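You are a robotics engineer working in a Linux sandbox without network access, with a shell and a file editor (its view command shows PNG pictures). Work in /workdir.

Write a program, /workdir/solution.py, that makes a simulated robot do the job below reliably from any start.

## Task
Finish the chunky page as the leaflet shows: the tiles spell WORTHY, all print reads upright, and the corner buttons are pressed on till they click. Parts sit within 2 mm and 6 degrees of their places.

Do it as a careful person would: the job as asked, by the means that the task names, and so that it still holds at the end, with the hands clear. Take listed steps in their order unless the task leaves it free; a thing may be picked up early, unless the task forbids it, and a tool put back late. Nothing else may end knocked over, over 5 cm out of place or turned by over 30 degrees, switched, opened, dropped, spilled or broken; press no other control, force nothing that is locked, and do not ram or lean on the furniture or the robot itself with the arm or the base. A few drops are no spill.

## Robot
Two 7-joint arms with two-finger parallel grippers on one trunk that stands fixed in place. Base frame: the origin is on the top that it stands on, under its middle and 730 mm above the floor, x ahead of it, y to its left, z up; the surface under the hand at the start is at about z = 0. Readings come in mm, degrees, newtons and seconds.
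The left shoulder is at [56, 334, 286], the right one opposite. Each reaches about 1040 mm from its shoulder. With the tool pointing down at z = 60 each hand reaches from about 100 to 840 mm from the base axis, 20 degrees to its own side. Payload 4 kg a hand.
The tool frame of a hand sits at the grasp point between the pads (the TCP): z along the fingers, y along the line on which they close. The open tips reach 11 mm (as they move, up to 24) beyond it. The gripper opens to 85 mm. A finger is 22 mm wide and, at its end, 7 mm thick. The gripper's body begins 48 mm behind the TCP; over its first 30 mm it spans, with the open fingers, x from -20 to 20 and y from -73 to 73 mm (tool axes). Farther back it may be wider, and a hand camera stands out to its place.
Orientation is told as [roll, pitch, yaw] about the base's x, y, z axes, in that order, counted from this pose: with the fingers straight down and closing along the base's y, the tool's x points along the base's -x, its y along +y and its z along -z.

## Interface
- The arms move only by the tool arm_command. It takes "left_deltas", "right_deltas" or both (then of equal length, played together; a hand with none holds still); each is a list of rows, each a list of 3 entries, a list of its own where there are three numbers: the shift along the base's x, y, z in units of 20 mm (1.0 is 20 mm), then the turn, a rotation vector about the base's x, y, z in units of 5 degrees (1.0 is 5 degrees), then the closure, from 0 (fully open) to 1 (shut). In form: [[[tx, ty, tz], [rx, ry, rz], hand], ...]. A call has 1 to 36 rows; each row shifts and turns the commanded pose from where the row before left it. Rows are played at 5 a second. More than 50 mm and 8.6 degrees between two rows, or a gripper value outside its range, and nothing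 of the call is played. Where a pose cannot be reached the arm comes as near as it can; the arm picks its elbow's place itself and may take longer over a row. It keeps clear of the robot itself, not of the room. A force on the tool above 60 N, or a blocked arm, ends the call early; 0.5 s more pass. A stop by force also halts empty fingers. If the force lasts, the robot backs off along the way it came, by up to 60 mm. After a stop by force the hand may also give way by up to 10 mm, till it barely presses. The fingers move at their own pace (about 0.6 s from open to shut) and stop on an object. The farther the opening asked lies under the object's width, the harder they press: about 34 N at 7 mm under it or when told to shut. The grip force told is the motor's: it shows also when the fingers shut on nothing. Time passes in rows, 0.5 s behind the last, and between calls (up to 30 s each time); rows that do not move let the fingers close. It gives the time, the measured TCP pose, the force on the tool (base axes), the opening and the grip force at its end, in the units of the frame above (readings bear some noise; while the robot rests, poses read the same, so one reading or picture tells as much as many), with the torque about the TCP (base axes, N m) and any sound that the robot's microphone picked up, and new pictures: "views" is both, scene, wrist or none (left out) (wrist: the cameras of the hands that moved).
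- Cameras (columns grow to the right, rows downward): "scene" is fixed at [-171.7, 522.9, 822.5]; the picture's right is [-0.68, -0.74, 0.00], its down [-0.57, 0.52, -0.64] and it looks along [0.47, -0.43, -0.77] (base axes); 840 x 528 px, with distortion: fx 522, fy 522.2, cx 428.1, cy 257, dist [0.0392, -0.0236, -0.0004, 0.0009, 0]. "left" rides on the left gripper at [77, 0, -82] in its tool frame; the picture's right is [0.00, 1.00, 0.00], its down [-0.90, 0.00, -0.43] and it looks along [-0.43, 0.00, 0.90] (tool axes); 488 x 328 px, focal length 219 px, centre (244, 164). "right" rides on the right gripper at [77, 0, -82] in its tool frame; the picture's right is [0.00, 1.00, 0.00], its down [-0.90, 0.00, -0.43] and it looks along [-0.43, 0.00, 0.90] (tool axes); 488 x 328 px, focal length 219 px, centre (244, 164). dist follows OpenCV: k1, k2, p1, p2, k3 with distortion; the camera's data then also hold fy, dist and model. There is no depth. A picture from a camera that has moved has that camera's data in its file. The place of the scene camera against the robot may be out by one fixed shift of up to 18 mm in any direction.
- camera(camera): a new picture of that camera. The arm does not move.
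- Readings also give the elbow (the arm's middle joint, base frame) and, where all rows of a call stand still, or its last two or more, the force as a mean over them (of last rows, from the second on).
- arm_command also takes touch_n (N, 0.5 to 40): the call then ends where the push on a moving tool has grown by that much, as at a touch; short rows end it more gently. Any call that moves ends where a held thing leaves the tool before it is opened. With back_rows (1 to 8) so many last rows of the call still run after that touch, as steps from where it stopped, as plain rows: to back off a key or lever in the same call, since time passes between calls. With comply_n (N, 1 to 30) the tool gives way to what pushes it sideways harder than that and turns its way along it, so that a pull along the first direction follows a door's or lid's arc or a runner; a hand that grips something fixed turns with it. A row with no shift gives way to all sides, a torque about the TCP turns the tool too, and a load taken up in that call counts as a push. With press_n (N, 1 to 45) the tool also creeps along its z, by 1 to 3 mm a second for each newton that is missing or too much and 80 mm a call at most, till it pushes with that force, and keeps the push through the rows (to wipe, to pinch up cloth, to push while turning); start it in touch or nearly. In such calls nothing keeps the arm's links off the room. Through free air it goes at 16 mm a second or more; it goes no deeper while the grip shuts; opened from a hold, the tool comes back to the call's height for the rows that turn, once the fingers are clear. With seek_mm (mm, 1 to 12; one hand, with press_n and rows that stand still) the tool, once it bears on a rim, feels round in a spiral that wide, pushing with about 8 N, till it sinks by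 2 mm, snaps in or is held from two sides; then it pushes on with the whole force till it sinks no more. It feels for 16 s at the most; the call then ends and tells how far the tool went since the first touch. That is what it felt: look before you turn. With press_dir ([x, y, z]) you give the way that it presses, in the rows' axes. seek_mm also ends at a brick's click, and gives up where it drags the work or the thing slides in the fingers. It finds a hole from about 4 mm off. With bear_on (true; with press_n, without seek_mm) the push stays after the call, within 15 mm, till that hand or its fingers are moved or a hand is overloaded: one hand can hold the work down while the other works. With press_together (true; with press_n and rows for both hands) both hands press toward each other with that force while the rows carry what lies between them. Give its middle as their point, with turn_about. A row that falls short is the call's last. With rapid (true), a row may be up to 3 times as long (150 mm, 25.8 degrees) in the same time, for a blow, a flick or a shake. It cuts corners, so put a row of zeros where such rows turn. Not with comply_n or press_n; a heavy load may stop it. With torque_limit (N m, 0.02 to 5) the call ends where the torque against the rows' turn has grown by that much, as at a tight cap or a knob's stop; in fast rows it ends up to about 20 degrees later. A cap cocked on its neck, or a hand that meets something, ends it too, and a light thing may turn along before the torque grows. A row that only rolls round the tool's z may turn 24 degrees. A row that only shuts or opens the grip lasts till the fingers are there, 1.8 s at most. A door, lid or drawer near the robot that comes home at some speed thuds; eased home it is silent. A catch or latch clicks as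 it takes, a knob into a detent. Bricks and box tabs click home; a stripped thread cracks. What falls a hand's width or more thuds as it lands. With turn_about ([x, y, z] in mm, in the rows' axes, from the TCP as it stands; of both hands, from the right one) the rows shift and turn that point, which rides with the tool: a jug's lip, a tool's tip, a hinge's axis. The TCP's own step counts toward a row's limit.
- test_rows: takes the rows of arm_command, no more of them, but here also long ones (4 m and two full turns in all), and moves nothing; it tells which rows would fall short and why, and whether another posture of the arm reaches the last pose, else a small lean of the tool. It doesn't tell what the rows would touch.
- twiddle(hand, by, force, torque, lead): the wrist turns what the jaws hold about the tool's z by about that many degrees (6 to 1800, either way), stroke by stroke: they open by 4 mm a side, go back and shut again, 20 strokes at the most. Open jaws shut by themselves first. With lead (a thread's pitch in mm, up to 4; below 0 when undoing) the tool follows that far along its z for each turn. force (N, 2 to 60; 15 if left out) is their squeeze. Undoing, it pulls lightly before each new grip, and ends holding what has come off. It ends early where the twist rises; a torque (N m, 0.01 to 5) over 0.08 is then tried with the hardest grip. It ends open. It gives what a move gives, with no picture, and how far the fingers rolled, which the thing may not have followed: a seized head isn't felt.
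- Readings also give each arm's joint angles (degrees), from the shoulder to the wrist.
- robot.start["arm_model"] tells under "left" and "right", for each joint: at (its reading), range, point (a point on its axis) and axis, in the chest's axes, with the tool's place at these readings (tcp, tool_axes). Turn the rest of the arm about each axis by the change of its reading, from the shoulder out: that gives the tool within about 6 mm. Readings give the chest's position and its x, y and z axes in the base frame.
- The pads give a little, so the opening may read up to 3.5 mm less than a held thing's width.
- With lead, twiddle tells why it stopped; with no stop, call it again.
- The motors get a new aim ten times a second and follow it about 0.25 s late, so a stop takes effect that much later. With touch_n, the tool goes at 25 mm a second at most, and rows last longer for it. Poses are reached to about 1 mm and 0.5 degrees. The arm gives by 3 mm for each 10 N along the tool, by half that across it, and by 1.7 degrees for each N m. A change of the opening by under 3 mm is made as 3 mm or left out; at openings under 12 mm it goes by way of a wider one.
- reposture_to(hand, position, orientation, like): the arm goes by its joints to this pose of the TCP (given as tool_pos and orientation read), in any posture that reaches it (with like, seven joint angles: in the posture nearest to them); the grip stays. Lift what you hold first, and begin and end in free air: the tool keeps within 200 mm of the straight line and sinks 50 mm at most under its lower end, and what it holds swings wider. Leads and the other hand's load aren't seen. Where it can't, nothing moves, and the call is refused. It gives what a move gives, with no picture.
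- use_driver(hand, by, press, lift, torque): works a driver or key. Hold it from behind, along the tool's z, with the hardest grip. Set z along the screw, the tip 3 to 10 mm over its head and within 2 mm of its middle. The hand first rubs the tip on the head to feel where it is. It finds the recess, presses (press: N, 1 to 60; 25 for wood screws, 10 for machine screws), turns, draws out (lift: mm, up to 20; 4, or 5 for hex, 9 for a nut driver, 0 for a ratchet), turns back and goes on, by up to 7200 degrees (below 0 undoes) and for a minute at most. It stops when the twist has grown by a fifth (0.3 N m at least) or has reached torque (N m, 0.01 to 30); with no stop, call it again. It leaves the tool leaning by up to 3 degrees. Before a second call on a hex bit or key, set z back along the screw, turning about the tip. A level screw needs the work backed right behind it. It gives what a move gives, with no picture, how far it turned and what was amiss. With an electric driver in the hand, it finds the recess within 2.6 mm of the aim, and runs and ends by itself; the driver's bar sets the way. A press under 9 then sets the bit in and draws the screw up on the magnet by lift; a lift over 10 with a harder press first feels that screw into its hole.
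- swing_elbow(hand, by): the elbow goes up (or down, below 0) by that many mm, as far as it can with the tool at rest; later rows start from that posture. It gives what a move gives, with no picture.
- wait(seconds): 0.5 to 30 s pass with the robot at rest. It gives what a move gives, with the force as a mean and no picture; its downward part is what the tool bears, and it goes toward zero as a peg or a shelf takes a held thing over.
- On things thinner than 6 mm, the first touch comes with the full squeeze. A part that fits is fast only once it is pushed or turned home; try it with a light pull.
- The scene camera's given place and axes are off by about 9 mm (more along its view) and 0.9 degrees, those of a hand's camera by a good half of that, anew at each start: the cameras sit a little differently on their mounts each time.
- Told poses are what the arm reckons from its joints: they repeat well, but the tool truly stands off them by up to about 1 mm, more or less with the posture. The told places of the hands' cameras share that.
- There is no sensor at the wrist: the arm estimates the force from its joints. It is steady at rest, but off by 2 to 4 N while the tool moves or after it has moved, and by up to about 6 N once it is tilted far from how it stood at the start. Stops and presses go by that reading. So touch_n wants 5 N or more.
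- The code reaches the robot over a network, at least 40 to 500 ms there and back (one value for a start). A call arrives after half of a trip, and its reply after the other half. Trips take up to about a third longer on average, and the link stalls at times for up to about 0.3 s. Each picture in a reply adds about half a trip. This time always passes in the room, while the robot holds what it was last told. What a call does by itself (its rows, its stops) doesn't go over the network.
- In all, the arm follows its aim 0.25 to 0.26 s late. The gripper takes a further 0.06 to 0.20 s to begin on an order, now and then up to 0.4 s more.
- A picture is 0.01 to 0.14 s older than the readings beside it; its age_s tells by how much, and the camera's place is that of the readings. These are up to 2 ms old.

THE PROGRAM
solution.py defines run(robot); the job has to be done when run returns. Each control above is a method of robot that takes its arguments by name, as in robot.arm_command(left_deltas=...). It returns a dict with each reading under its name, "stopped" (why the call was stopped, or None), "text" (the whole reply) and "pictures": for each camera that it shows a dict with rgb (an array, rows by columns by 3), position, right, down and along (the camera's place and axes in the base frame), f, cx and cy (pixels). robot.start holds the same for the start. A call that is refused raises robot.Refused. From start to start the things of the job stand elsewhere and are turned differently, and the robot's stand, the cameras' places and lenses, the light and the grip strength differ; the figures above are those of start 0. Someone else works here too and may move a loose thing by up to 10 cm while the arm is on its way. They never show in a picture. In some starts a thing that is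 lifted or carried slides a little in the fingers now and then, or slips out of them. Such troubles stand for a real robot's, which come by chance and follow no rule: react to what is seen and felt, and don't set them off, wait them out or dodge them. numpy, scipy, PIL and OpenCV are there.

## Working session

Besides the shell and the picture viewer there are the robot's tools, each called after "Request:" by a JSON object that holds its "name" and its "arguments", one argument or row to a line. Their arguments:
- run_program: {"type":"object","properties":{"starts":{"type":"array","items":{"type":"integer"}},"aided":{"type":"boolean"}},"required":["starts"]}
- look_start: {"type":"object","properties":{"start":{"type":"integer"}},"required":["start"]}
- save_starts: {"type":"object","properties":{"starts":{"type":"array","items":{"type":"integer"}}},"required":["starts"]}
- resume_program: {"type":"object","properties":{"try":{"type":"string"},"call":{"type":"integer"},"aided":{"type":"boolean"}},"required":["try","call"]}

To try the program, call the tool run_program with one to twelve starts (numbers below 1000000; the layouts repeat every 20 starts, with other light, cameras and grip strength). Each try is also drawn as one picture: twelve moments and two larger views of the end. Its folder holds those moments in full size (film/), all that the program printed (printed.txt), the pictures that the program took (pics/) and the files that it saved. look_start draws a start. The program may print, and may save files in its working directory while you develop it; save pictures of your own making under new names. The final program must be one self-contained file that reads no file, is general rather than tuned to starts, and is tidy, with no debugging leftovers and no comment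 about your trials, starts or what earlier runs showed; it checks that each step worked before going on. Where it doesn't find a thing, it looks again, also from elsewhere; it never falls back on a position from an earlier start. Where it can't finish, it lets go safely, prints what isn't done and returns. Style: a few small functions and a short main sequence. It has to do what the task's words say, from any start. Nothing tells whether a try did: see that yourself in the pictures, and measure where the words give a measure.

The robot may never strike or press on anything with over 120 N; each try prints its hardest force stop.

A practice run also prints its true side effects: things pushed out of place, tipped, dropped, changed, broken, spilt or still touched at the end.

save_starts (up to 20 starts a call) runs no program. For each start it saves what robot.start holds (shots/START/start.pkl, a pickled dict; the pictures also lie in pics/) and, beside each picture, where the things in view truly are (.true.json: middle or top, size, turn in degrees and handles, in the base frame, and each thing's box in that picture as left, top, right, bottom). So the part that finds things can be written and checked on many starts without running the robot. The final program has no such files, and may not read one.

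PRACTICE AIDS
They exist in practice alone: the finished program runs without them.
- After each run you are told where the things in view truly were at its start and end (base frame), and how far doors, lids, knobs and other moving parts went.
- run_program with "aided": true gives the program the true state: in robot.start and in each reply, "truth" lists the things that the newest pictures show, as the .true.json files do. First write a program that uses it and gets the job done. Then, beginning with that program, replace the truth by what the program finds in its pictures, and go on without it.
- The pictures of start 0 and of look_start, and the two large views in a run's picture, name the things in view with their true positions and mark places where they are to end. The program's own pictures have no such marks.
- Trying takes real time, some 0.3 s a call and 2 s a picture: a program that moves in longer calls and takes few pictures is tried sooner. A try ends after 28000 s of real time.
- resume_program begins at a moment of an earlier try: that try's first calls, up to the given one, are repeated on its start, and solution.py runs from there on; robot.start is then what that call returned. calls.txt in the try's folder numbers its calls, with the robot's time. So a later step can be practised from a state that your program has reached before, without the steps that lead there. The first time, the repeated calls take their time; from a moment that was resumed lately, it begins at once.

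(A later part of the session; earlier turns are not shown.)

```bash
cd /workdir; cat src/d_parts.py
```

```text
# ---------------------------------------------------------------- the parts

# Paints, once the board sets the white balance: log(red/green), log(blue/green), range of log brightness.
BOARD_RGB = np.array([0.34, 0.48, 0.63])
PAINTS = {
    "pink": (0.28, -0.01, -2.2, 0.1), "orange": (0.45, -0.50, -2.4, -0.3), "yellow": (0.17, -0.78, -2.4, -0.1),
    "green": (-0.29, -0.36, -2.2, -0.2), "teal": (-0.74, 0.03, -2.2, -0.3), "blue": (-0.35, 0.375, -2.0, -0.2),
    "brown": (0.30, -0.20, -1.8, -0.6), "sheen": (0.21, -0.07, -2.2, -0.2), "wood": (0.15, -0.35, -1.6, -0.1),
    "board": (-0.32, 0.26, -1.9, -0.2), "black": (0.0, 0.01, -3.0, -1.35), "white": (-0.02, 0.02, -1.05, 0.3)}
LETTERS = {
    "W": [[(-6.3, 5), (-3.3, -5), (0, 4.6), (3.3, -5), (6.3, 5)]],
    "O": [[(4.4 * np.cos(a), 4.7 * np.sin(a)) for a in np.linspace(0, 2 * np.pi, 17)]],
    "R": [[(-3.6, -5), (-3.6, 4.6), (1.5, 4.6), (3.6, 3.4), (3.6, 1), (1.5, -0.4), (-3.6, -0.4)], [(1, -1), (4, -5)]],
    "T": [[(-4, 4.6), (4, 4.6)], [(0, 4.6), (0, -5)]],
    "H": [[(-3.5, 5), (-3.5, -5)], [(3.5, 5), (3.5, -5)], [(-3.5, 0.2), (3.5, 0.2)]],
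    "Y": [[(-3.6, 5), (0, -0.3), (3.6, 5)], [(0, -0.3), (0, -5)]]}
VERSE = [[(-20, y), (20, y)] for y in (14.3, 10.5, 6.6, 2.7, -1.1, -5)] + [[(-15, -24.3), (15, -24.3), (-15, -25.5)]]
# A butterfly's wings and body as ellipses, in wingspans: x, y, half axes, turn.
WINGS = [(side * x, y, long, short, side * angle) for side in (-1, 1) for x, y, long, short, angle in
         ((0.24, 0.16, 0.29, 0.165, 35), (0.18, -0.16, 0.21, 0.14, -45))] + [(0, 0, 0.055, 0.245, 0)]
SLOTS = [(side * x, y, long, 0.026, side * angle) for side in (-1, 1) for x, y, long, angle in
         ((0.31, 0.205, 0.135, 35), (0.18, 0.23, 0.1, 52), (0.272, 0.085, 0.092, 17), (0.22, -0.13, 0.076, -30),
          (0.148, -0.21, 0.075, -55))]
UP = np.array([0.0, 0.0, 1.0])
CROSS = np.array([(1, 0, 0), (-1, 0, 0), (0, 1, 0), (0, -1, 0)])


def ellipse(x, y, long, short, angle):
    around = np.linspace(0, 2 * np.pi, 28, endpoint=False)
    points = np.stack([long * np.cos(around), short * np.sin(around)], axis=1) * 1.004
    return carry(shift(x, y) @ turn(z=angle), at_height(points, 0))[:, :2]


def depth_in(polygons, points):
    """How far each point lies inside the polygons; below zero outside."""
    return np.array([max(cv2.pointPolygonTest(np.float32(polygon), tuple(map(float, point[:2])), True)
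                         for polygon in polygons) for point in points])


def walls(outline, low, high):
    rim = np.vstack([along_outline(outline, 1.5, 0)[0], at_height(outline, 0)])
    return np.vstack([rim + z * UP for z in np.linspace(low, high, 7)])


def log_colours(view, rgb):
    return np.log(cv2.GaussianBlur(rgb, (0, 0), 0.7) * view.arm.balance + 0.03).astype(np.float32)


def paint_shares(logs):
    """How much each pixel belongs to each paint, which a sheen may make paler."""
    red, blue, bright = logs[..., 0] - logs[..., 1], logs[..., 2] - logs[..., 1], logs.mean(axis=-1)
    misses = []
    for r, b, low, high in PAINTS.values():
        depth = np.clip((red * r + blue * b) / (r * r + b * b), 0.72, 1.03)
        shade = 0.6 * (bright - bright.clip(low, high))
        misses.append(np.sqrt((red - depth * r) ** 2 + (blue - depth * b) ** 2 + shade ** 2))
    weights = np.exp(-np.minimum(misses, 1) / 0.02)
    return dict(zip(PAINTS, np.float32(weights / (weights.sum(axis=0) + np.exp(-0.22 / 0.02)))))


@functools.lru_cache(maxsize=5)
def colour_maps(view):
    """For each paint, its share of each pixel and how strongly print shows there; and the edges' strength."""
    logs = log_colours(view, view.rgb)
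    unslotted = log_colours(view, cv2.morphologyEx(view.rgb, cv2.MORPH_OPEN, cv2.getStructuringElement(2, (5, 5))))
    shares, wings = paint_shares(logs), paint_shares(unslotted)
    red, green, blue = cv2.split(unslotted)
    black = np.clip((-1.15 - blue) / 0.3 + 0.5, 0, 1) * np.clip(2.5 - np.abs(red - green + 0.03) / 0.08, 0, 1)
    edge = np.tanh(length(np.concatenate(np.gradient(logs, axis=(0, 1)), axis=-1)) / 0.12)
    dark = -logs.mean(axis=-1)
    maps = {paint: (share, dark) for paint, share in shares.items()}
    brown = shares["brown"] + shares["sheen"] + shares["pink"] * np.clip((dark - 1.0) / 0.3, 0, 1)
    pale = np.clip(3 - np.ptp(logs, axis=-1) / 0.09, 0, 1) * np.clip((1.45 - dark) / 0.3, 0, 1)
    maps.update(pink=(shares["pink"] + shares["sheen"], dark), white=(shares["white"], edge), pale=(pale, logs[..., 0]),
                brown=(brown, dark), black=(black, -logs[..., 2]),
                gold=(wings["yellow"] + wings["wood"], logs[..., 0] - 2 * logs[..., 2]))
    return maps, edge


class Shape:
    """A kind of part. Its origin is the middle of its underside; its top layer has one paint."""

    def __init__(self, paint, polygons, height, layer, drawing, foot=None, symmetry=360, underside=None):
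        self.paint, self.height, self.symmetry = paint, height, symmetry
        self.solid, self.winged, self.forms = layer == height, foot is not None, [self]
        self.outline = cv2.convexHull(np.float32(np.vstack(polygons)))[:, 0].astype(float)
        self.radius = length(self.outline).max()
        lower = self.outline if foot is None else foot
        self.hull = np.vstack([at_height(lower, 0), at_height(self.outline, height),
                               at_height(self.outline, 0 if foot is None else height - 3)])
        self.planes = ConvexHull(self.hull).equations
        self.shell = walls(self.outline, height - 3 if self.winged else 0, height)
        self.anchor = np.array([0, 0, height - layer / 2])
        self.build_skin(polygons, layer)
        self.prints = [self.build_print(sheet, side) for sheet, side in ((drawing, 1), (underside, -1))
                       if sheet is not None]

    def build_skin(self, polygons, layer):
        """Points on the painted faces with their normals, and edges with the two faces that meet in each."""
        step = self.radius / 4.5
        rim = [np.vstack(item) for item in zip(*(along_outline(p, step * 0.8, 1.5) for p in polygons))]
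        points, tangents, outward = (item[depth_in(polygons, rim[0]) < 0.05] for item in rim)
        ups = np.tile(UP, (len(points), 1))
        edges = [(points + self.height * UP, tangents, outward + ups, ups, outward),
                 (points + (self.height - layer) * UP, tangents, outward - ups, -ups, outward)]
        face = grid(*[np.arange(-4.5, 5) * step] * 2).reshape(-1, 2)
        face = np.vstack([face[depth_in(polygons, face) > 1], (points - 1.2 * outward)[::2, :2]])
        skin = [(at_height(face, self.height), np.tile(UP, (len(face), 1)))]
        if self.solid:
            skin += [(at_height(face, 0), -skin[0][1])] + [(points + z * UP, outward)
                                                           for z in np.linspace(1.5, self.height - 1.5, 3)]
            sides = along_outline(polygons[0], np.inf, 0)[2]
            edges += [(at_height(polygons[0], z), np.tile(UP, (len(sides), 1)), sides + np.roll(sides, 1, axis=0),
                       sides, np.roll(sides, 1, axis=0)) for z in np.linspace(2, self.height - 2, 4)]
        self.edges = [np.vstack(item) for item in zip(*edges)]
        self.skin, self.normals = (np.vstack(item) for item in zip(*skin))
        self.area = step ** 2 * np.sum(depth_in(polygons, grid(*[np.arange(-4.5, 5) * step] * 2).reshape(-1, 2)) > 0)

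    def build_print(self, drawing, side):
        """Points on the top (side 1) or underside (-1), and how much more than their mean the drawing covers each."""
        half, count = np.abs(self.outline).max(axis=0) * (1.15 if self.winged else 0.85), 21 if self.winged else 14
        points = grid(np.linspace(-half[0], half[0], count), np.linspace(-half[1], half[1], count)).reshape(-1, 2)
        points = points[depth_in([self.outline], points) > (-4 if self.winged else 0.8)]
        ink = sample(cv2.GaussianBlur(drawing, (0, 0), 5 if self.winged else 0.3 * self.radius), points * 5 + 200)
        return at_height(points, max(side, 0) * self.height), unit(ink - ink.mean()), side

    def edges_seen(self, eyes):
        """Which edges show from these directions, and which of them bound the paint."""
        first, second = (eyes @ faces.T > 0.04 for faces in self.edges[3:])
        bounding = (first ^ second) & (self.solid | (eyes[..., 2:] > 0.1))
        sharp = np.sum(self.edges[3] * self.edges[4], axis=1) < 0.5
        return bounding | (first & second & sharp & self.solid), bounding

    def evidence(self, view, poses):
        """For each pose, how well the paint, the edges and the print agree with a view, each from 0 to 1."""
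        maps = view.maps(self.paint)
        turns = poses[:, :3, :3]
        eyes = unit(((view.camera[:3, 3] - poses[:, :3, 3])[:, None] @ turns)[:, 0] - self.anchor)
        read = lambda points: sample(maps, view.project(points @ turns.transpose(0, 2, 1) + poses[:, None, :3, 3]))
        mean = lambda values, k, weights: (np.sum(values[..., k] * values[..., 3] * weights, axis=1) /
                                           (np.sum((0.3 + 0.7 * values[..., 3]) * weights, axis=1) + 1e-6))
        points, tangents, outward = self.edges[:3]
        shown, bounding = self.edges_seen(eyes)
        beyond = unit(np.cross(tangents, eyes[:, None]))
        beyond *= np.sign(np.sum(beyond * outward, axis=-1, keepdims=True))
        pixel = length(view.camera[:3, 3] - poses[0, :3, 3]) / view.focal
        paint = mean(read(self.skin), 0, np.clip(eyes @ self.normals.T - 0.05, 0, 1))
        paint -= mean(read(points + 2 * pixel * beyond), 0, bounding)
        printed = sum(self.print_match(read(spots), ink) * np.clip(5 * side * eyes[:, 2], 0, 1)
                      for spots, ink, side in self.prints)
        evidence = np.stack([paint, mean(read(points), 2, shown), printed], axis=1)
        return evidence * (1 if self.solid else np.clip(1.7 * eyes[:, 2:] - 0.1, 0, 1))

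    def print_match(self, values, ink):
        dark, free = values[..., 1], values[..., 3]
        dark = free * (dark - np.sum(dark * free, axis=1, keepdims=True) / (free.sum(axis=1, keepdims=True) + 1e-6))
        return dark @ ink / np.hypot(length(dark), 0.04 * len(ink) ** 0.5) - 0.25 * (self.solid and self.symmetry > 0)

    def score(self, views, poses):
        weights = [0.15, 0.8, 1.5] if self is PLAQUE else [0.7, 0.4, 1.5] if self.winged else [1, 0.5, 1]
        return np.mean([self.evidence(view, poses) @ weights for view in views], axis=0)


class Overturned(Shape):
    """A butterfly on its back: the pale backs of its wings, and on them the foot by which it is taken."""

    def __init__(self, wings, foot):
        super().__init__("pale", wings, 3, 1, drawn(patches=[(wing, 1.0) for wing in wings]), foot)
        self.hull = np.vstack([self.hull, at_height(foot, 15)])
        self.planes, self.shell = ConvexHull(self.hull).equations, walls(foot, 3, 15)


def drawn(strokes=(), patches=()):
    """A drawing at five pixels to the mm, of strokes and of patches with their shades."""
    sheet, pixels = np.zeros((400, 400), np.float32), lambda points: np.int32(np.array(points) * 5 + 200.5)
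    cv2.polylines(sheet, [pixels(line) for line in strokes], False, 1.0, 10)
    for outline, shade in patches:
        cv2.fillConvexPoly(sheet, pixels(outline), shade)
    return sheet


def tile(letter, paint):
    return Shape(paint, [trapezoid(0, 0, 0, 19, 19, 22)], 14, 14, drawn(LETTERS[letter]),
                 symmetry=180 if letter in "OH" else 360)


def butterfly(span, paint, pocket):
    wings, slots = ([ellipse(*np.array(oval) * [span, span, span, span, 1]) for oval in ovals]
                    for ovals in (WINGS, SLOTS))
    drawing = drawn(patches=[(wing, 1.0) for wing in wings] + [(slot, 0.1) for slot in slots])
    foot = trapezoid(0, 0, 0, *np.array(pocket[3:]) - 1.1)
    shape = Shape(paint, wings, 15, 1, drawing, foot)
    shape.forms.append(Overturned(wings, foot))
    return shape


BUTTON = Shape("brown", [ellipse(0, 0, 9, 9, 0)], 10.5, 10.5, drawn([ellipse(0, 0, 6.6, 6.6, 0)]), symmetry=0,
               underside=drawn(patches=[(ellipse(0, 0, 3.3, 3.3, 0), 1.0)]))
PLAQUE = Shape("white", [trapezoid(0, 0, 0, 54, 54, 72)], 13, 0, drawn(VERSE))
SHAPES = {f"tile {letter}": tile(letter, paint) for letter, paint in zip("WORTHY", PAINTS)}
SHAPES.update({"plaque": PLAQUE, "large butterfly": butterfly(54, "black", POCKETS[7]),
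               "small butterfly": butterfly(40, "black", POCKETS[8]),
               "gold butterfly": butterfly(46, "gold", POCKETS[9])})


# ---------------------------------------------------------------- finding parts

def blobs(view, shape):
    """Pixels at the middles of patches that have about the paint and size of a part."""
    paint, _, edge, _ = cv2.split(view.maps(shape.paint))
    if shape is PLAQUE:
        layers = [(trapezoid(0, y, 0, width, width, height), shade) for y, width, height, shade in
                  ((0, 57, 75, 1.0), (0, 48, 66, 0.0), (4.6, 40, 22, 1.0), (-25, 31, 4, 1.0))]
        match, pose = search_pattern(view, edge, BOARD_TOP + shape.height, layers, 24)
        return view.project(carry(pose, [[0, 0, 0]]))[:int(match > 0.35)]
    patches = np.uint8((cv2.GaussianBlur(paint, (0, 0), 1.2) > (0.4 if shape.winged else 0.5)) & (view.free > 0))
    _, _, sizes, middles = cv2.connectedComponentsWithStats(patches)
    rays = view.unproject(middles, BOARD_TOP + shape.anchor[2]) - view.camera[:3, 3]
    facing = np.clip(-unit(rays)[:, 2], 0.7 if shape.solid else 0.1, 1)
    depths = rays @ view.camera[:3, 2]
    ratio = sizes[:, 4] * (depths / view.focal) ** 2 * depths / length(rays) / facing / shape.area
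    return middles[1:][((ratio > (0.1 if shape.winged else 0.2)) & (ratio < 2.8) & (length(rays) < 650))[1:]]


def new_on_page(view, shape):
    """Pixels about which the page shows edges that its print doesn't have."""
    page = track_page(view, view.arm.page, view.arm.reference)
    if page is None:
        return np.zeros((0, 2))
    (flat, seen), (pattern, known) = page_print(view, page), view.arm.reference
    now, before = (length(np.stack(np.gradient(np.log(image + 0.05)), axis=-1)) for image in (flat, pattern))
    new = np.clip(now - cv2.dilate(before, np.ones((5, 5))), 0, 0.05) * (seen & known)
    new = cv2.GaussianBlur(new, (0, 0), 12)
    peaks = (new == cv2.dilate(new, np.ones((25, 25)))) & (new > 0.002)
    return view.project(carry(page, PRINT_GRID[peaks]))


def levels_at(page, point):
    """Heights of the surfaces that a part near this point may rest on."""
    local = carry(inverse(page), point)[:2]
    board, sheet = np.max(np.abs(local - [0, 20]) - [400, 160]), np.max(np.abs(local) - PAGE_HALF)
    pocket = length(local - np.array(POCKETS)[:, :2]).min()
    return [z for z, there in ((0.0, board > -22), (BOARD_TOP, board < 22 and sheet > -10), (PAGE_TOP, sheet < 10),
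                               (PAGE_TOP - POCKET_DEPTH, pocket < 12), (PAGE_TOP + 10, sheet < 0)) if there]


def resting(shape, view, pixels, turns, levels):
    """Poses with these orientations, seen at these pixels, whose lowest points lie on these levels."""
    heights = levels - (turns[:, 2] @ (shape.hull - shape.anchor).T).min(axis=1)
    poses = np.tile(np.eye(4), (len(turns), 1, 1))
    poses[:, :3, :3] = turns
    poses[:, :3, 3] = view.unproject(pixels, heights[:, None]) - turns @ shape.anchor
    return poses


def search_pose(shape, views, pixel, page, count=2500):
    """The resting pose near a pixel of the first view that fits all views best, and its score."""
    random = np.random.default_rng(0)
    levels = levels_at(page, views[0].unproject(pixel, BOARD_TOP + shape.anchor[2]))
    lying = [turn(x=90), turn(x=-90), turn(y=90), turn(y=-90), turn(x=180)] if shape.solid else []
    flat = [(turn(z=yaw) @ side)[:3, :3] for side in [np.eye(4)] + lying for yaw in range(0, 360, 12) for _ in levels]
    flat += flat[:30 * len(levels)] * 6
    loose = Rotation.random(4 * count, random).as_matrix()
    turns = np.vstack([flat, loose[loose[:, 2, 2] > (-1 if shape.solid else 0.3)][:count]])
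    levels, tilted = np.resize(levels, len(turns)), np.arange(len(turns)) >= len(flat)
    stray = shape.radius * views[0].focal / length(views[0].unproject(pixel, 0) - views[0].camera[:3, 3])
    pixels = pixel + random.normal(size=(len(turns), 2)) * stray * random.choice([0, 0.1, 0.25], (len(turns), 1))
    rate = lambda p, t, k: shape.score(views, resting(shape, views[0], p, t, levels[k])) - 0.12 * tilted[k]
    kinds = np.arange(len(turns))
    scores = rate(pixels, turns, kinds)
    for keep, spread in ((40, 1), (40, 0.8), (24, 0.6), (16, 0.45), (10, 0.3), (6, 0.2), (4, 0.12), (3, 0.07)):
        order = np.argsort(-scores)
        best = np.r_[order[tilted[kinds[order]]][:keep], order[~tilted[kinds[order]]][:keep // 2 + 1]]
        parents = np.repeat(best, 500 // len(best))
        steps = random.normal(size=(len(parents), 5)) * spread * (np.r_[-1, parents[:-1]] == parents)[:, None]
        steps[:, :2] *= tilted[kinds[parents], None]
        turns = Rotation.from_rotvec(steps[:, :3] * 0.14).as_matrix() @ turns[parents]
        pixels, kinds = pixels[parents] + steps[:, 3:] * stray * 0.13, kinds[parents]
        scores = rate(pixels, turns, kinds)
        winners = np.argmax(scores.reshape(len(best), -1), axis=1) + np.arange(len(best)) * (500 // len(best))
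        pixels, turns, kinds, scores = pixels[winners], turns[winners], kinds[winners], scores[winners]
    best = [np.argmax(scores)]
    return resting(shape, views[0], pixels[best], turns[best], levels[kinds[best]])[0], scores[best[0]]


def part_edges(shape, view, pose, reach):
    """Edges of a part that a view shows: their points on the part, their pixels and their normals."""
    points, tangents, outward = shape.edges[:3]
    shown, bounding = shape.edges_seen(unit(carry(inverse(pose), view.camera[:3, 3]) - shape.anchor))
    world = carry(pose, points)
    pixels, normals = view.across(world, tangents @ pose[:3, :3].T, outward @ pose[:3, :3].T)
    offsets, contrast = view.snap(pixels, normals, reach, view.maps(shape.paint)[..., 0].copy(), bounding)
    good = shown & (contrast > 0.03) & view.sees(world)
    return points[good], (pixels + offsets[:, None] * normals)[good], normals[good]


def fit_edges(shape, views, pose, prior, reaches=(3, 2, 1.5)):
    """The pose refined on the part's edges, held by prior(pose)."""
    for reach in reaches:
        found = [part_edges(shape, view, pose, reach) for view in views]
        misfit = lambda x: np.concatenate([edge_misfit(v, nudged(pose, x), e) for v, e in zip(views, found)])
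        change = solve(misfit, lambda x: np.r_[prior(nudged(pose, x)), x / 5], 6, reach / 3)
        pose = nudged(pose, change)
    return pose


def fit_resting(shape, views, pose):
    """A pose from search_pose, refined."""
    lowest = lambda other: carry(other, shape.hull)[:, 2].min()
    flat = np.abs(pose[2, :3]).max() > 0.9999
    prior = lambda other: np.r_[(lowest(other) - lowest(pose)) / 0.3, (other - pose)[2, :3] * (500 if flat else 10)]
    return fit_edges(shape, views, pose, prior)


def search_near(shape, view, pose, axes, spread):
    """The best fitting pose about a given one, shifted and turned in these axes by about spread."""
    random, centre = np.random.default_rng(0), placed(axes, carry(pose, shape.anchor))
    steps = np.zeros((1, 6))
    for share in (1, 0.5, 0.3, 0.15, 0.08):
        steps = np.vstack([steps, np.resize(steps, (500, 6)) + random.normal(size=(500, 6)) * spread * share])
        moves = np.tile(np.eye(4), (len(steps), 1, 1))
        moves[:, :3, 3], moves[:, :3, :3] = steps[:, :3], Rotation.from_rotvec(np.radians(steps[:, 3:])).as_matrix()
        poses = centre @ moves @ inverse(centre) @ pose
        order = np.argsort(-shape.score([view], poses) + 0.01 * np.sum((steps / spread) ** 2, axis=1))
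        steps = steps[order[:5]]
    return poses[order[0]]


def in_work_area(page, point):
    """Whether a loose part may lie here: about the board, before the leaflet and not under the robot."""
    x, y = carry(inverse(page), point)[:2]
    return abs(x) < 530 and y < (260 if abs(x) > 190 else 195) and point[0] > -40 and length(point[:2]) > 55


def on_page(page, points, margin=0.0):
    return np.all(np.abs(carry(inverse(page), points)[..., :2]) < PAGE_HALF + margin, axis=-1)


def candidates(shape, views, page, where, seeds=blobs):
    """Poses at which the views show something like this part, the likeliest first."""
    fits = [search_pose(shape, [view], pixel, page, 300) for view in views for pixel in seeds(view, shape)
            if where(view.unproject(pixel, BOARD_TOP + shape.anchor[2]))]
    found = []
    for pose, score in sorted(fits, key=lambda fit: -fit[1]):
        near = lambda fit: length(fit[0][:2, 3] - pose[:2, 3]) < shape.radius + 5
        if not any(map(near, found)):
            found.append((pose, score + 0.05 * min(sum(map(near, fits)) - 1, 2)))
    return sorted(found, key=lambda fit: -fit[1])
```

```bash
cd /workdir; cat src/e_arm.py src/f_setup.py
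```

```text
# ---------------------------------------------------------------- the arms

UPPER_ARM, FOREARM, HAND = 421.0, 314.5, 309.5
NEAREST, FARTHEST = 254.0, 725.0  # of the wrist from the shoulder
OPEN = 85.0
CAMERA = np.array([77.0, 0.0, -82.0])
DOWN = turn(y=180)
TRAVEL_HEIGHT = 80.0
SIDE_WALL, BACK_WALL, ELBOW_RADIUS = 620.0, 345.0, 78.0


class Blocked(Exception):
    """A move was stopped, refused or fell short."""


def tip_reach(opening):
    """How far the fingertips stand beyond the TCP."""
    return np.sqrt(57.15 ** 2 - (opening / 2 - 5.2) ** 2) - 33.0


def hand_points(opening):
    """Points on the fingers, and on the rest of the hand, its camera and the wrist."""
    tip, half = tip_reach(opening), opening / 2
    fingers = [(x, side * (half + y), tip - back) for x in np.linspace(-11, 11, 7) for side in (-1, 1)
               for back in (0, 4, 8, 13, 19, 26, 35) for y in (0, 7 + back ** 2 / 70)]
    rest = [(x, y, -55) for x in (-20, 20) for y in (-73, 0, 73)]
    rest += [(x, y, z) for x in (62, 100) for y in (-16, 16) for z in (-74, -112)]
    rest += [(x, y, z) for x in (-46, 85) for y in (-46, 46) for z in (-170, -340)]
    return np.array(fingers), np.array(rest, float)


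def lifted(pose):
    """The pose, raised if need be till the hand and what it holds pass over all parts."""
    return above(pose, max(52 - carry(pose, np.vstack(hand_points(20)))[:, 2].min(), 0))


class Arm:
    """One arm. It is kept elbow up, and its poses are told by position, lean and the wrist's twist."""

    def __init__(self, robot, name):
        self.robot, self.name = robot, name
        self.side = 1 if name == "right" else -1
        base = robot.start["arm_model"][name]["point"][0]
        self.shoulder = np.array(robot.start["chest position"]) + [base[0], base[1], 0]
        self.mount = np.eye(4)
        self.asked, self.balance = OPEN, 1.0
        self.page = self.reference = None
        self.clicks = 0
        self.read(robot.start)
        self.way_in = [self.pose]

    def read(self, reply):
        self.reply = reply
        self.pose = shift(*reply[f"{self.name}_tool_pos"])
        self.pose[:3, :3] = Rotation.from_euler("xyz", reply[f"{self.name}_orientation"], degrees=True).as_matrix()
        self.pose = self.pose @ DOWN
        self.joints = np.array(reply[f"{self.name}_joint angles"])
        self.elbow = np.array(reply[f"{self.name}_elbow"])
        self.opening = reply[f"{self.name}_gripper_width"]
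        self.squeeze = reply[f"{self.name}_finger_force"]
        self.force = np.array(reply[f"{self.name}_contact_force"])
        self.clicks += bool(re.search("heard:.*(snap|click)", reply.get("text", "")))

    def call(self, control, **arguments):
        try:
            self.read(control(**arguments))
        except self.robot.Refused as refusal:
            raise Blocked(str(refusal)) from refusal

    def wrist(self, pose):
        return pose[:3, 3] - HAND * pose[:3, 2] - self.shoulder

    def coordinates(self, pose):
        """x, y, z, the lean as a level rotation vector, and the twist."""
        axis = np.cross([0, 0, 1], -pose[:3, 2])
        lean = unit(axis) * tilt(pose @ DOWN)
        yaw = heading((turn(*-lean) @ pose @ DOWN)[:, 0])
        return np.r_[pose[:3, 3], lean[:2], wrap(180 + self.side * (yaw - heading(self.wrist(pose))))]

    def pose_at(self, coordinates):
        leaning = shift(*coordinates[:3]) @ turn(*coordinates[3:5])
        wrist = self.wrist(leaning @ DOWN)
        too_near = np.sqrt(max((NEAREST - 4) ** 2 - wrist[2] ** 2, 0)) - length(wrist[:2])
        yaw = heading(wrist) + self.side * (coordinates[5] - 180)
        return shift(*unit(wrist[:2]) * max(too_near, 0)) @ leaning @ turn(z=yaw) @ DOWN

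    def posture(self, pose):
        """Joint angles for a pose, with the elbow straight above the line from shoulder to wrist."""
        wrist = self.wrist(pose)
        reach, angle = length(wrist), lambda cosine: np.degrees(np.arccos(np.clip(cosine, -1, 1)))
        elbow = angle((reach ** 2 - UPPER_ARM ** 2 - FOREARM ** 2) / (2 * UPPER_ARM * FOREARM))
        upper = angle(wrist[2] / reach) - angle((UPPER_ARM ** 2 + reach ** 2 - FOREARM ** 2) / (2 * UPPER_ARM * reach))
        rest = turn(y=-upper - elbow) @ turn(z=-heading(wrist)) @ pose
        roll = (heading(rest[:, 2]) + 90) % 180 - 90
        rest = turn(z=-roll) @ rest
        bend = heading(rest[[2, 0], 2])
        twist = wrap(180 - self.side * heading((turn(y=-bend) @ rest)[:, 0]))
        return np.array([self.side * heading(wrist), upper, 0, elbow, -self.side * roll, bend, twist])

    def reaches(self, pose):
        joints = self.posture(pose)
        return (NEAREST < length(self.wrist(pose)) < FARTHEST and joints[1] < 100 and abs(joints[5]) < 110
                and abs(self.coordinates(pose)[5]) < 158)

    def elbow_room(self, pose=None):
        """How far the elbow is from the side wall: now, or in the elbow-up posture of a pose."""
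        elbow = self.elbow
        if pose is not None:
            swing, upper = self.posture(pose)[:2]
            elbow = self.shoulder + carry(turn(z=self.side * swing) @ turn(y=upper), UPPER_ARM * UP)
        return np.inf if self.page is None else SIDE_WALL - ELBOW_RADIUS - carry(inverse(self.page), elbow)[0]

    def cramped(self, pose):
        """Whether this pose lies close by the other arm's base."""
        return length(pose[:2, 3] - self.shoulder[:2] * [1, -1]) < 150

    def has_room(self, pose, opening=OPEN):
        """Whether the hand reaches this pose, above the parts, before the leaflet and clear of the walls."""
        rest = carry(pose, hand_points(opening)[1])
        x, y, _ = carry(inverse(self.page), rest).T
        leaflet = (y > 180 + 0.42 * rest[:, 2]) & (np.abs(x) < 270)
        return (self.reaches(pose) and rest[:, 2].min() > 27 and not leaflet.any() and y.max() < BACK_WALL - 25
                and x.max() < SIDE_WALL - 30 and self.elbow_room(pose) > 30 + tilt(pose @ DOWN))

    def way(self, start, end, stride, sweep=8.0):
        """Poses from start to end, at most stride mm and sweep degrees apart."""
        first, last = self.coordinates(start), self.coordinates(end)
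        count = int(length(last[:3] - first[:3]) / stride) + 1
        while True:
            poses = [self.pose_at(first + (last - first) * k / count) for k in range(1, count)] + [end]
            steps = np.array([difference(a, b) for a, b in zip([start] + poses, poses)])
            excess = max(length(steps[:, :3]).max() / stride, length(steps[:, 3:]).max() / sweep)
            if excess <= 1 or count > 200:
                return poses
            count = int(count * min(excess, 2)) + 1

    def rows(self, poses, opening):
        steps = [difference(a, b) for a, b in zip([self.pose] + poses, poses)]
        return [[list(s[:3] / 20), list(s[3:] / 5), float(np.clip(1 - opening / OPEN, 0, 1))] for s in steps]

    def safe_rows(self, poses):
        """How many poses can be played before the elbow, which swings as it likes, might near the wall."""
        poses = poses[:36]
        if self.page is None:
            return len(poses)
        steps = np.diff([self.coordinates(pose)[:5] for pose in [self.pose] + poses], axis=0)
        swing = np.cumsum(0.1 * length(steps[:, :3]) + 4 * length(steps[:, 3:]))
        swing += max(self.elbow_room(self.pose) - self.elbow_room(), 0)
        return int(np.sum(np.cumprod(np.array([self.elbow_room(pose) for pose in poses]) - swing > 30)))

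    def play(self, poses, **options):
        """Go through the poses; tells whether the call ran to its end."""
        while poses:
            if self.safe_rows(poses) < len(poses[:36]) and self.elbow_room() < self.elbow_room(self.pose) - 15:
                with contextlib.suppress(Blocked):
                    self.call(self.robot.swing_elbow, hand=self.name, by=150)
            count = len(poses) if "press_n" in options else max(self.safe_rows(poses), 1)
            if self.elbow_room(poses[0]) < min(self.elbow_room(self.pose) - 1, 15):
                raise Blocked("the elbow would meet the wall")
            rows, poses = self.rows(poses[:count], self.asked), poses[count:]
            self.call(self.robot.arm_command, **{f"{self.name}_deltas": rows}, **options)
            if self.reply["stopped"]:
                return False
        return True

    def move(self, *stops, stride=40.0):
        """Go through free air by way of these poses."""
        poses = [pose for a, b in zip((self.pose,) + stops, stops) for pose in self.way(a, b, stride)]
        done = self.play(poses)
        miss = difference(self.pose, stops[-1])
        if not done or length(miss[:3]) > 8 or length(miss[3:]) > 4:
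            raise Blocked(self.reply["stopped"] or "the pose is out of reach")

    def feel(self, goal, stride=3.0, force=6.0):
        """Go toward the goal until the hand touches something; tells whether it got there untouched."""
        return self.play(self.way(self.pose, goal, stride), touch_n=force)

    def press(self, force, **options):
        """Push along the fingers with this force, then ease off again."""
        self.play([self.pose] * 10, press_n=force, **options)
        if length(self.force) > 12:
            self.play([self.pose] * 6, press_n=4)

    def grip(self, opening):
        self.asked = opening
        self.play([self.pose] * 2)

    def reposture(self, pose):
        angles = Rotation.from_matrix((pose @ DOWN)[:3, :3]).as_euler("xyz", degrees=True)
        self.call(self.robot.reposture_to, hand=self.name, position=list(pose[:3, 3]), orientation=list(angles),
                  like=list(self.posture(pose)))
        if self.reply["stopped"]:
            raise Blocked(self.reply["stopped"])

    def gate(self, pose):
        """The nearest upright pose at travelling height where the hand can turn freely."""
        here = self.coordinates(pose)
        front = 440 if self.page is None else self.page[0, 3] + 120
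        spots = (grid(np.arange(-500, 501, 10), np.arange(-800, 801, 10)) + here[:2]).reshape(-1, 2)
        own, other = length(spots - self.shoulder[:2]), length(spots - self.shoulder[:2] * [1, -1])
        spots = spots[(spots[:, 0] > 210) & (spots[:, 0] < front) & (own > 280) & (own < 650) & (other > 230)]
        spot = spots[np.argmin(length(spots - here[:2]))]
        return self.pose_at(np.r_[spot, np.clip(here[2], TRAVEL_HEIGHT, 230), 0, 0, here[5]])

    def route(self, goal):
        """Stops up to where the wrist is turned, and the stops from there to the goal."""
        first, last = self.gate(self.pose), self.gate(goal)
        rise = [lifted(self.pose), first]
        turned = self.pose_at(np.r_[self.coordinates(first)[:5], self.coordinates(last)[5]])
        return rise, [turned, last, lifted(goal), goal]

    def travel(self, goal):
        leave, arrive = self.route(goal)
        if abs(self.coordinates(goal)[5] - self.coordinates(self.pose)[5]) > 45 or abs(self.joints[2]) > 30:
            self.move(*distinct(self.pose, leave))
            self.reposture(arrive[0])
            self.move(*distinct(self.pose, arrive))
        elif length(difference(self.pose, goal)[:2]) < 15:
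            self.move(goal)
        else:
            self.move(*distinct(self.pose, leave + arrive[1:]))
        self.way_in = arrive[1:]

    def back_out(self):
        """Leave the work the way that the hand came."""
        came_here = length(difference(self.pose, self.way_in[-1])[:3]) < 80
        stops = self.way_in[::-1] if came_here else [lifted(self.pose)]
        self.move(*distinct(self.pose, stops), stride=20)

    def may_go(self, *goals, opening=OPEN):
        """Whether the robot itself leaves room to go to these poses, one after the other."""
        leave, arrive = self.route(goals[0])
        stops = distinct(self.pose, leave + arrive + list(goals[1:]))
        poses = [pose for a, b in zip([self.pose] + stops, stops) for pose in self.way(a, b, 150, 60)]
        try:
            return "short" not in self.robot.test_rows(**{f"{self.name}_deltas": self.rows(poses, opening)})["text"]
        except self.robot.Refused:
            return False

    def look(self):
        self.play([self.pose], views="none")
        picture = self.robot.camera(camera=self.name)["pictures"][self.name]
        return View(picture, self)


def distinct(start, stops):
    """The stops without those that only repeat the one before."""
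    kept = [b for a, b in zip([start] + stops, stops[:-1]) if np.abs(difference(a, b)).max() > 2]
    return kept + stops[-1:]


# ---------------------------------------------------------------- getting ready

def upright(x, y, z, yaw):
    return shift(x, y, z) @ turn(z=yaw) @ DOWN


def aimed(orientation, target, distance):
    """The tool pose that has the target in the middle of the hand camera's picture."""
    focus = CAMERA + distance * np.array([-0.43, 0, 0.9])
    return placed(orientation, target - orientation[:3, :3] @ focus)


def park(arm):
    """Out of the other arm's way, with the camera turned to the middle."""
    middle = 0 if arm.page is None else arm.page[1, 3]
    y = middle - 450 if arm.side > 0 else max(middle + 450, 520)
    goal = arm.pose_at([330, y, 230, 0, 0, -90])
    if length(difference(arm.pose, goal)[:3]) > 20:
        arm.travel(goal)


def find_page(robot, arm):
    """Roughly where the page lies: from the first pictures, or else from places above the table."""
    found = [search_page(View(picture)) for picture in robot.start["pictures"].values()]
    for y in (-50, 100, -200):
        if max(match for match, _ in found) > 0.6:
            break
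        arm.travel(upright(380, y, 280, 180))
        found.append(search_page(arm.look()))
    match, page = max(found, key=lambda item: item[0])
    if match < 0.45:
        raise Blocked("the page wasn't found")
    return page


def study_page(arm):
    """Calibrate the arm's camera on the page and keep the page's print. Returns the views taken."""
    page, views = arm.page, []
    for twist, lean, distance in ((100, 0, 150), (-110, 0, 150), (0, 25, 205)):
        for outward in (0, 15, 30):
            straight = arm.pose_at(np.r_[page[:3, 3] + [0, 0, 230], 0, 0, twist]) @ turn(y=lean)
            goal = aimed(turn(*np.cross([0, 0, outward], unit(page[:3, 3] - arm.shoulder))) @ straight,
                         page[:3, 3], distance)
            if arm.reaches(goal):
                arm.travel(goal)
                views.append(arm.look())
                break
    mount, page, agreeing = calibrate(views)
    if agreeing < 0.7:
        raise Blocked(f"the {arm.name} camera doesn't show the page's pockets clearly")
    arm.mount, arm.page = mount, page
    arm.reference = page_print(views[-1], fit_pockets(views[-1], page)[0])
    board = carry(page, at_height(grid(np.r_[-130:-90:4, 90:130:4], np.arange(-100, 101, 4)), BOARD_TOP - PAGE_TOP))
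    shades = [sample(view.rgb, view.project(board[view.sees(board)])) for view in views]
    arm.balance = BOARD_RGB / np.mean([np.median(shade, axis=0) for shade in shades], axis=0)
    return views


def survey(arm, elsewhere=False):
    """Views over the arm's side of the table, from the usual places or from others."""
    side, views = arm.side, []
    places = [(50, 230, 180), (0, 130, -90 * side), (0, 350, -90 * side), (-20, 370, 90 * side)]
    if elsewhere:
        places = [(-40, 60, 30 * side), (20, 330, 0), (110, 400, 180), (60, 60, 180), (-60, 150, 180)]
    for ahead, aside, yaw in places:
        options = [upright(arm.page[0, 3] + ahead + more, arm.page[1, 3] - side * aside, 200 if elsewhere else 220,
                           yaw + turned) for more in (0, 50) for turned in (0, 25, -25)]
        goal = next((pose for pose in options if arm.has_room(pose) and arm.may_go(pose)), None)
        if goal is not None:
            arm.travel(goal)
            views.append(arm.look())
    return views


def look_at(arm, point, earlier=()):
    """A close view of a point, from a side that the earlier views don't have."""
    twist_now, options = arm.coordinates(arm.pose)[5], []
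    leans = [(0, 0)] + [(lean, way) for lean in (15, 30) for way in np.radians(range(0, 360, 45))]
    for twist, (lean, way), distance in itertools.product(range(-150, 151, 30), leans, (165, 220)):
        straight = arm.pose_at(np.r_[point + 300 * UP, 0, 0, twist])
        pose = aimed(turn(lean * np.cos(way), lean * np.sin(way)) @ straight, point, distance)
        eye = unit(carry(pose, CAMERA) - point)
        alike = sum(max(eye @ unit(view.camera[:3, 3] - point) - 0.6, 0) for view in earlier)
        cost = lean + distance / 3 + abs(twist - twist_now) / 20 + 400 * alike + 300 * max(0.8 - eye[2], 0)
        options.append((cost, pose))
    ranked = (pose for _, pose in sorted(options, key=lambda option: option[0]))
    roomy = (pose for pose in ranked if arm.has_room(pose) and carry(pose, hand_points(OPEN)[0])[:, 2].min() > 48)
    goal = next((pose for pose in itertools.islice(roomy, 40) if arm.may_go(pose)), None)
    if goal is None:
        raise Blocked("no place to look from")
    arm.travel(goal)
    return arm.look()
```

```bash
cd /workdir; cat src/g_grasp.py src/h_hands.py
```

```text
# ---------------------------------------------------------------- planning a grasp

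Found = namedtuple("Found", "shape pose views")
Plan = namedtuple("Plan", "cost arm tool width opening target")


def alike(plan, other):
    change = difference(plan.tool, other.tool)
    return plan.arm is other.arm and length(change[:3]) < 3 and length(change[3:]) < 20


def closing_turns(shape, for_page):
    """Turns of the hand against a part. On the page, the fingers have to pass between its neighbours."""
    if shape is BUTTON:
        return range(0, 360, 15)
    if for_page:
        return (90, 270) if shape is PLAQUE else (0, 180)
    return np.arange(0, 360, 7.5 if shape.winged else 90)


def fingertips(shape, yaw, pitch):
    """The pose of the point between the fingertips, in the part's axes."""
    tips = turn(z=yaw) @ turn(y=pitch) @ DOWN
    if not shape.winged:
        return above(tips, shape.height / 2)
    across = shape.shell @ tips[:3, 1]
    x, y, _ = shape.shell[[across.argmin(), across.argmax()]].mean(axis=0)
    return shift(x if yaw % 180 else 0, y, shape.shell[:, 2].max() - 1.5) @ tips @ shift(z=5 if pitch else 3.5)


def contact(shape, tips):
    """The fingertips centred on the part, its width between them, and how doubtful that hold is."""
    points = carry(inverse(tips), shape.shell)
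    across = points[:, 1]
    points = points[(np.abs(points[:, 0]) < 10.5) & (points[:, 2] < -1.5)]
    if len(points) < 20:
        return tips, 0, np.inf
    low, high = points[:, 1].min(), points[:, 1].max()
    first, second = points[points[:, 1] < low + 0.4], points[points[:, 1] > high - 0.4]
    apart = np.maximum(np.maximum(first.min(axis=0) - second.max(axis=0), second.min(axis=0) - first.max(axis=0)), 0)
    skew = np.degrees(np.hypot(apart[0], apart[2]) / (high - low))
    depth = -max(first[:, 2].min(), second[:, 2].min())
    missed = 0 if shape.winged else np.ptp(across) - (high - low)
    doubt = 2 * skew + 10 * max(4.5 - depth, 0) + 30 * max(3 - depth, 0) + 30 * missed + length(tips[:2, 3])
    return tips @ shift(y=(low + high) / 2), high - low, doubt if skew < 20 else np.inf


def ground(found, page, points):
    """Heights of what lies under these points near a part: the table, the board or the page."""
    level = carry(found.pose, found.shape.hull)[:, 2].min()
    heights = np.full(len(points), 0.0 if level < 4 else BOARD_TOP)
    for view in found.views if level < 4 else ():
        pixels = view.project(np.stack([at_height(points[:, :2], z) for z in (1, BOARD_TOP)]) + 1.5 * CROSS[:, None, None])
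        heights[np.any(sample(view.maps("board"), pixels)[..., [0, 3]].min(axis=(1, 3)) > 0.6, axis=0)] = BOARD_TOP
    at_stud = length(carry(inverse(page), points)[:, None, :2] - STUDS).min(axis=1) < 5
    heights = np.where(on_page(page, points, 12), PAGE_TOP + np.where(at_stud, 5, 1), heights)
    return np.maximum(heights, level + 3) if isinstance(found.shape, Overturned) else heights


def clearance(points, others):
    """About how far these points keep from the other parts."""
    planes = [carry(inverse(pose), points) @ shape.planes[:, :3].T + shape.planes[:, 3] for shape, pose in others]
    return min([distances.max(axis=1).min() for distances in planes], default=np.inf)


def raised(found, page, tips, rest):
    """The fingertips, raised till they clear the ground at the pick and, in the rest, at the set-down."""
    width = np.ptp(found.shape.shell @ tips[:3, 1])
    fingers = hand_points(width)[0] - tip_reach(width) * UP
    fingers = np.vstack([fingers, fingers + np.sign(fingers) * [0, 4, 0]])
    lack = 1.2 + carry(rest, found.shape.hull)[:, 2].min() - carry(rest @ tips, fingers)[:, 2].min()
    tips = shift(*rest[2, :3] * max(lack, 0)) @ tips
    points = carry(found.pose @ tips, fingers)
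    lack = np.max(1.2 + ground(found, page, points) - points[:, 2])
    return shift(*found.pose[2, :3] * max(lack, 0)) @ tips


def hold(found, others, tips):
    """The hold with the fingertips here: its cost, the tool's pose, the width and the opening to approach with."""
    tips, width, doubt = contact(found.shape, tips)
    if doubt > 60:
        return None
    tool = found.pose @ tips @ shift(z=-tip_reach(width))
    for play in (12, 9, 7, 5):
        room = clearance(carry(tool, hand_points(width + play)[0]), others)
        if room > 2.5:
            break
    return doubt + 12 - play + 25 * max(2.5 - room, 0), tool, width, width + play


def holds(found, page, others, for_page, rest=np.eye(4)):
    """Ways to take a part. rest is the orientation to set it down in."""
    shape, pose = found.shape, found.pose
    for yaw, pitch in itertools.product(closing_turns(shape, for_page), [0] if for_page else range(-180, 180, 15)):
        centred = fingertips(shape, yaw, pitch)
        leans = [tilt(other @ centred @ DOWN) for other in (pose, rest)]
        if max(leans) > 64 or abs((pose @ centred)[2, 1]) > 0.5:
            continue
        for aside in (0,) if for_page or shape.winged else (0, 4, -4, 7.5, -7.5):
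            tips = raised(found, page, shift(*turn(z=yaw)[:3, 0] * aside) @ centred, rest)
            way = None if for_page and tips[2, 3] > centred[2, 3] + 1 else hold(found, others, tips)
            if way:
                yield (way[0] + 0.4 * leans[0] + 0.2 * leans[1], *way[1:])


def plans_for_page(arms, found, others, place):
    """Plans that take a part which lies flat straight to its place."""
    if tilt(found.pose) > 3 or isinstance(found.shape, Overturned):
        return
    shape = found.shape
    for cost, tool, width, opening in holds(found, arms[0].page, others, True):
        for arm, spin in itertools.product(arms, range(0, 360, shape.symmetry or 360)):
            spins = [spin]
            if shape is BUTTON:
                spins = [angle - heading((inverse(found.pose) @ tool)[:, 1]) for angle in (0, 180, 20, 160, 200, 340)]
            for rank, angle in enumerate(spins):
                target = place @ turn(z=angle)
                seat = arm.page @ target @ inverse(found.pose) @ tool
                if arm.has_room(tool, opening) and all(arm.has_room(above(seat, z), width) for z in (0, 30)):
                    twists = np.array([arm.coordinates(pose)[5] for pose in (arm.pose, tool, seat)])
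                    effort = np.abs(np.diff(twists)).sum() / 60 + 3 * (rank > 1) + 25 * (arm is not arms[0])
                    yield Plan(cost + effort + 20 * arm.cramped(tool), arm, tool, width, opening, target)


def next_rests(found):
    """Orientations to set a part down in: upright, or on its side if it lies overturned."""
    if tilt(found.pose) < 110 and not isinstance(found.shape, Overturned):
        return [np.eye(4)]
    return [turn(x=90), turn(x=-90), turn(y=90), turn(y=-90)]


def plans_for_board(arms, found, others, place, spots):
    """Plans that set a part down on the open board, from where it can be taken better."""
    shape = found.shape
    for rest in next_rests(found):
        for cost, tool, width, opening in holds(found, arms[0].page, others, False, rest):
            for arm in [arm for arm in arms if arm.has_room(tool, opening)]:
                options = itertools.product(spots, (0, 30, -30, 60, -60, 90, -90, 120, -120, 150, -150, 180))
                for rank, (spot, yaw) in enumerate(options):
                    target = placed(turn(z=yaw) @ arm.page @ place @ rest, spot)
                    target = above(target, BOARD_TOP - carry(target, shape.hull)[:, 2].min())
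                    down = target @ inverse(found.pose) @ tool
                    if arm.has_room(down, opening) and arm.has_room(lifted(down), opening):
                        effort = rank + 10 * (arm is not arms[0]) + 20 * arm.cramped(tool)
                        yield Plan(cost + effort, arm, tool, width, opening, target)
                        break


def free_spots(page, views, near):
    """Places beside the page where the views show only bare board all round, the best first."""
    disc = grid(*[np.arange(-56, 57, 4)] * 2).reshape(-1, 2)
    disc = at_height(disc[length(disc) < 57], 0)
    spots = carry(page, at_height(grid(np.r_[-300:-149:25, 150:301:25], np.arange(-70, 101, 25)), -6)).reshape(-1, 3)
    rated = []
    for spot in spots:
        view = next((view for view in views[::-1] if length(view.camera[:3, 3] - spot) < 450
                     and view.sees(spot + disc).all()), None)
        covered = np.mean(sample(view.maps("board"), view.project(spot + disc))[:, 0] < 0.3) if view else 0.1
        rated.append((4000 * covered + length(spot - page[:3, 3]) + 0.2 * length(spot - near), spot))
    return [spot for _, spot in sorted(rated, key=lambda item: item[0])[:4]]


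# ---------------------------------------------------------------- handling a part

APPROACH = 32.0


def is_holding(arm):
    return arm.squeeze > 3 and arm.opening > arm.asked - 1


def close_on(arm, shape, width):
    """Close the fingers on a part: firmly, or on a butterfly just enough to carry it."""
    arm.grip(width - (2.2 if shape.winged else 7))
    for _ in range(2 if shape.winged else 0):
        if arm.squeeze < 4.5:
            arm.grip(arm.asked - 3.1)
    if not is_holding(arm) or abs(arm.opening - width) > (7 if shape.winged else 3):
        raise Blocked("the fingers didn't close on the part")


def let_go(arm, play=6.0):
    """Open a little and draw the fingers back."""
    arm.grip(min(arm.opening + play, OPEN))
    arm.move(arm.pose @ shift(z=-16), stride=15)
    arm.move(lifted(arm.pose))


def pick(plan, found):
    """Take a part, after a last look from just above it. Returns its pose in the tool's axes."""
    arm, shape = plan.arm, found.shape
    arm.asked = plan.opening
    arm.travel(plan.tool @ shift(z=-APPROACH))
    view = arm.look()
    seen = search_near(shape, view, found.pose, np.eye(4), [2, 2, 0.01, 0.01, 0.01, 3])
    pose = found.pose
    if shape.score([view], seen[None])[0] > least_score(shape) - 0.2:
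        pose = fit_resting(shape, [view] + [other for other in found.views if other.arm is arm], seen)
    elif tilt(found.pose) < 3 and tilt(plan.tool @ DOWN) < 20:
        raise Blocked("the part is no longer where it was seen")
    held = inverse(plan.tool) @ found.pose
    tool = pose @ inverse(held) if shape.symmetry else shift(*(pose - found.pose)[:3, 3]) @ plan.tool
    arm.move(tool @ shift(z=-16), stride=20)
    arm.feel(tool, force=7)
    if length(difference(arm.pose, tool)[:3]) > 2.5:
        raise Blocked("the fingers met something on the way down")
    held = inverse(arm.pose) @ tool @ held
    close_on(arm, shape, plan.width)
    back = arm.pose @ shift(z=-APPROACH)
    arm.move(above(arm.pose, 10), above(back, max(arm.pose[2, 3] + 28 - back[2, 3], 0)), stride=12)
    return shift(y=(inverse(plan.tool) @ found.pose - held)[1, 3]) @ held


def set_down(arm, held, target):
    tool = target @ inverse(held)
    arm.travel(above(tool, 25))
    arm.feel(above(tool, -4))
    if arm.pose[2, 3] > tool[2, 3] + 7:
        raise Blocked("something lies where the part was to be set down")
    arm.move(above(arm.pose, 0.5))
    let_go(arm, 8)


def see_in_hand(arm, shape, held):
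    """The page's pose, and the held part's pose in the tool's axes: about held, unless it has slid or swung."""
    view = arm.look()
    page = track_page(view, arm.page, arm.reference)
    if page is None or not is_holding(arm):
        raise Blocked("the page or the part in the hand can't be seen")
    change = lambda pose: difference(held @ shift(*shape.anchor), inverse(view.tool) @ pose @ shift(*shape.anchor))
    fits = []
    for along, down, swing, handicap in ((0.7, 0.5, 0.5, 0), (0.3, 4, 0.5, 0.08), (1.5, 4, 6, 0.25)):
        spread = [along, 0.7, down, 0.3, swing, 1.5]
        start = search_near(shape, view, view.tool @ held, view.tool, spread)
        pose = fit_edges(shape, [view], start, lambda pose: change(pose) / spread)
        fits.append((shape.score([view], pose[None])[0] - handicap, inverse(view.tool) @ pose))
    return page, max(fits, key=lambda fit: fit[0])[1]


def insert(arm, shape, held, target):
    """Line the held part up with its place by sight and lower it in; on the rim, feel round for the way in."""
    clicks = arm.clicks
    for reach in (2, 3, 4):
        arm.travel(above(arm.page @ target @ inverse(held), 22))
        page, held = see_in_hand(arm, shape, held)
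        arm.page = levelled(page)
        seat = page @ target @ inverse(held)
        if tilt(seat @ DOWN) > 10:
            raise Blocked("the part has swung too far in the fingers")
        arm.move(above(seat, 10), stride=10)
        arm.feel(above(seat, -5), stride=2)
        gap = lambda: arm.pose[2, 3] - seat[2, 3]
        first_gap = gap()
        if first_gap > 7:
            raise Blocked("something is in the way of the part")
        if first_gap > (1.8 if shape is BUTTON else 1):
            arm.press(10, seek_mm=reach)
        if arm.clicks > clicks or gap() < max(2.8, first_gap - 2.5):
            return
        arm.move(above(arm.pose, 12), stride=10)
    raise Blocked("the part doesn't go into its place")


def press_on(arm, place):
    """Press the button on this stud with the shut fingers; tells whether one is there and now fast."""
    top, clicks = carry(arm.page @ place, [0, 0, BUTTON.height + tip_reach(0)]), arm.clicks
    arm.grip(0.0)
    arm.travel(arm.pose_at(np.r_[top + 16 * UP, 0, 0, np.clip(arm.coordinates(arm.pose)[5], -150, 150)]))
    bare = arm.feel(above(arm.pose, -21), stride=2) or arm.pose[2, 3] < top[2] - 2.5
    if not bare and 3 < arm.pose[2, 3] - top[2] < 6:
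        arm.press(10, seek_mm=3)
    level = not bare and arm.pose[2, 3] < top[2] + 3
    for force in (30, 45, 45):
        if level and arm.clicks == clicks:
            arm.press(force)
    arm.move(above(arm.pose, 35), stride=20)
    if arm.clicks > clicks:
        return True
    arm.asked = OPEN
    return level and shows_in_place(look_at(arm, carry(arm.page, place[:3, 3])), BUTTON, place)


def put_in(arm, shape, held, target):
    """Put the held part into its place, a button till it clicks, and let go; tells whether it is there."""
    clicks = arm.clicks
    insert(arm, shape, held, target)
    if shape is BUTTON and arm.clicks == clicks:
        arm.press(22)
    let_go(arm, 5)
    if shape is BUTTON:
        return arm.clicks > clicks or press_on(arm, target)
    return shows_in_place(arm.look(), shape, target)


def is_at(shape, pose, goal, reach):
    """Whether a part in this pose lies level at the goal, the right way round and within reach of it."""
    miss = difference(goal, pose)
    turned = abs(wrap(miss[5] * 360 / shape.symmetry)) * shape.symmetry / 360 if shape.symmetry else 0
    return length(miss[:2]) < reach and abs(miss[2]) < 2 and tilt(pose) < 4 and turned < 3 * reach


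def shows_in_place(view, shape, place):
    page = track_page(view, view.arm.page, view.arm.reference)
    if page is None:
        return False
    goal = page @ place
    pose = search_near(shape, view, goal, goal, [1.5, 1.5, 0.01, 0.01, 0.01, 3])
    return is_at(shape, pose, goal, 2) and shape.score([view], pose[None])[0] > least_score(shape)
```

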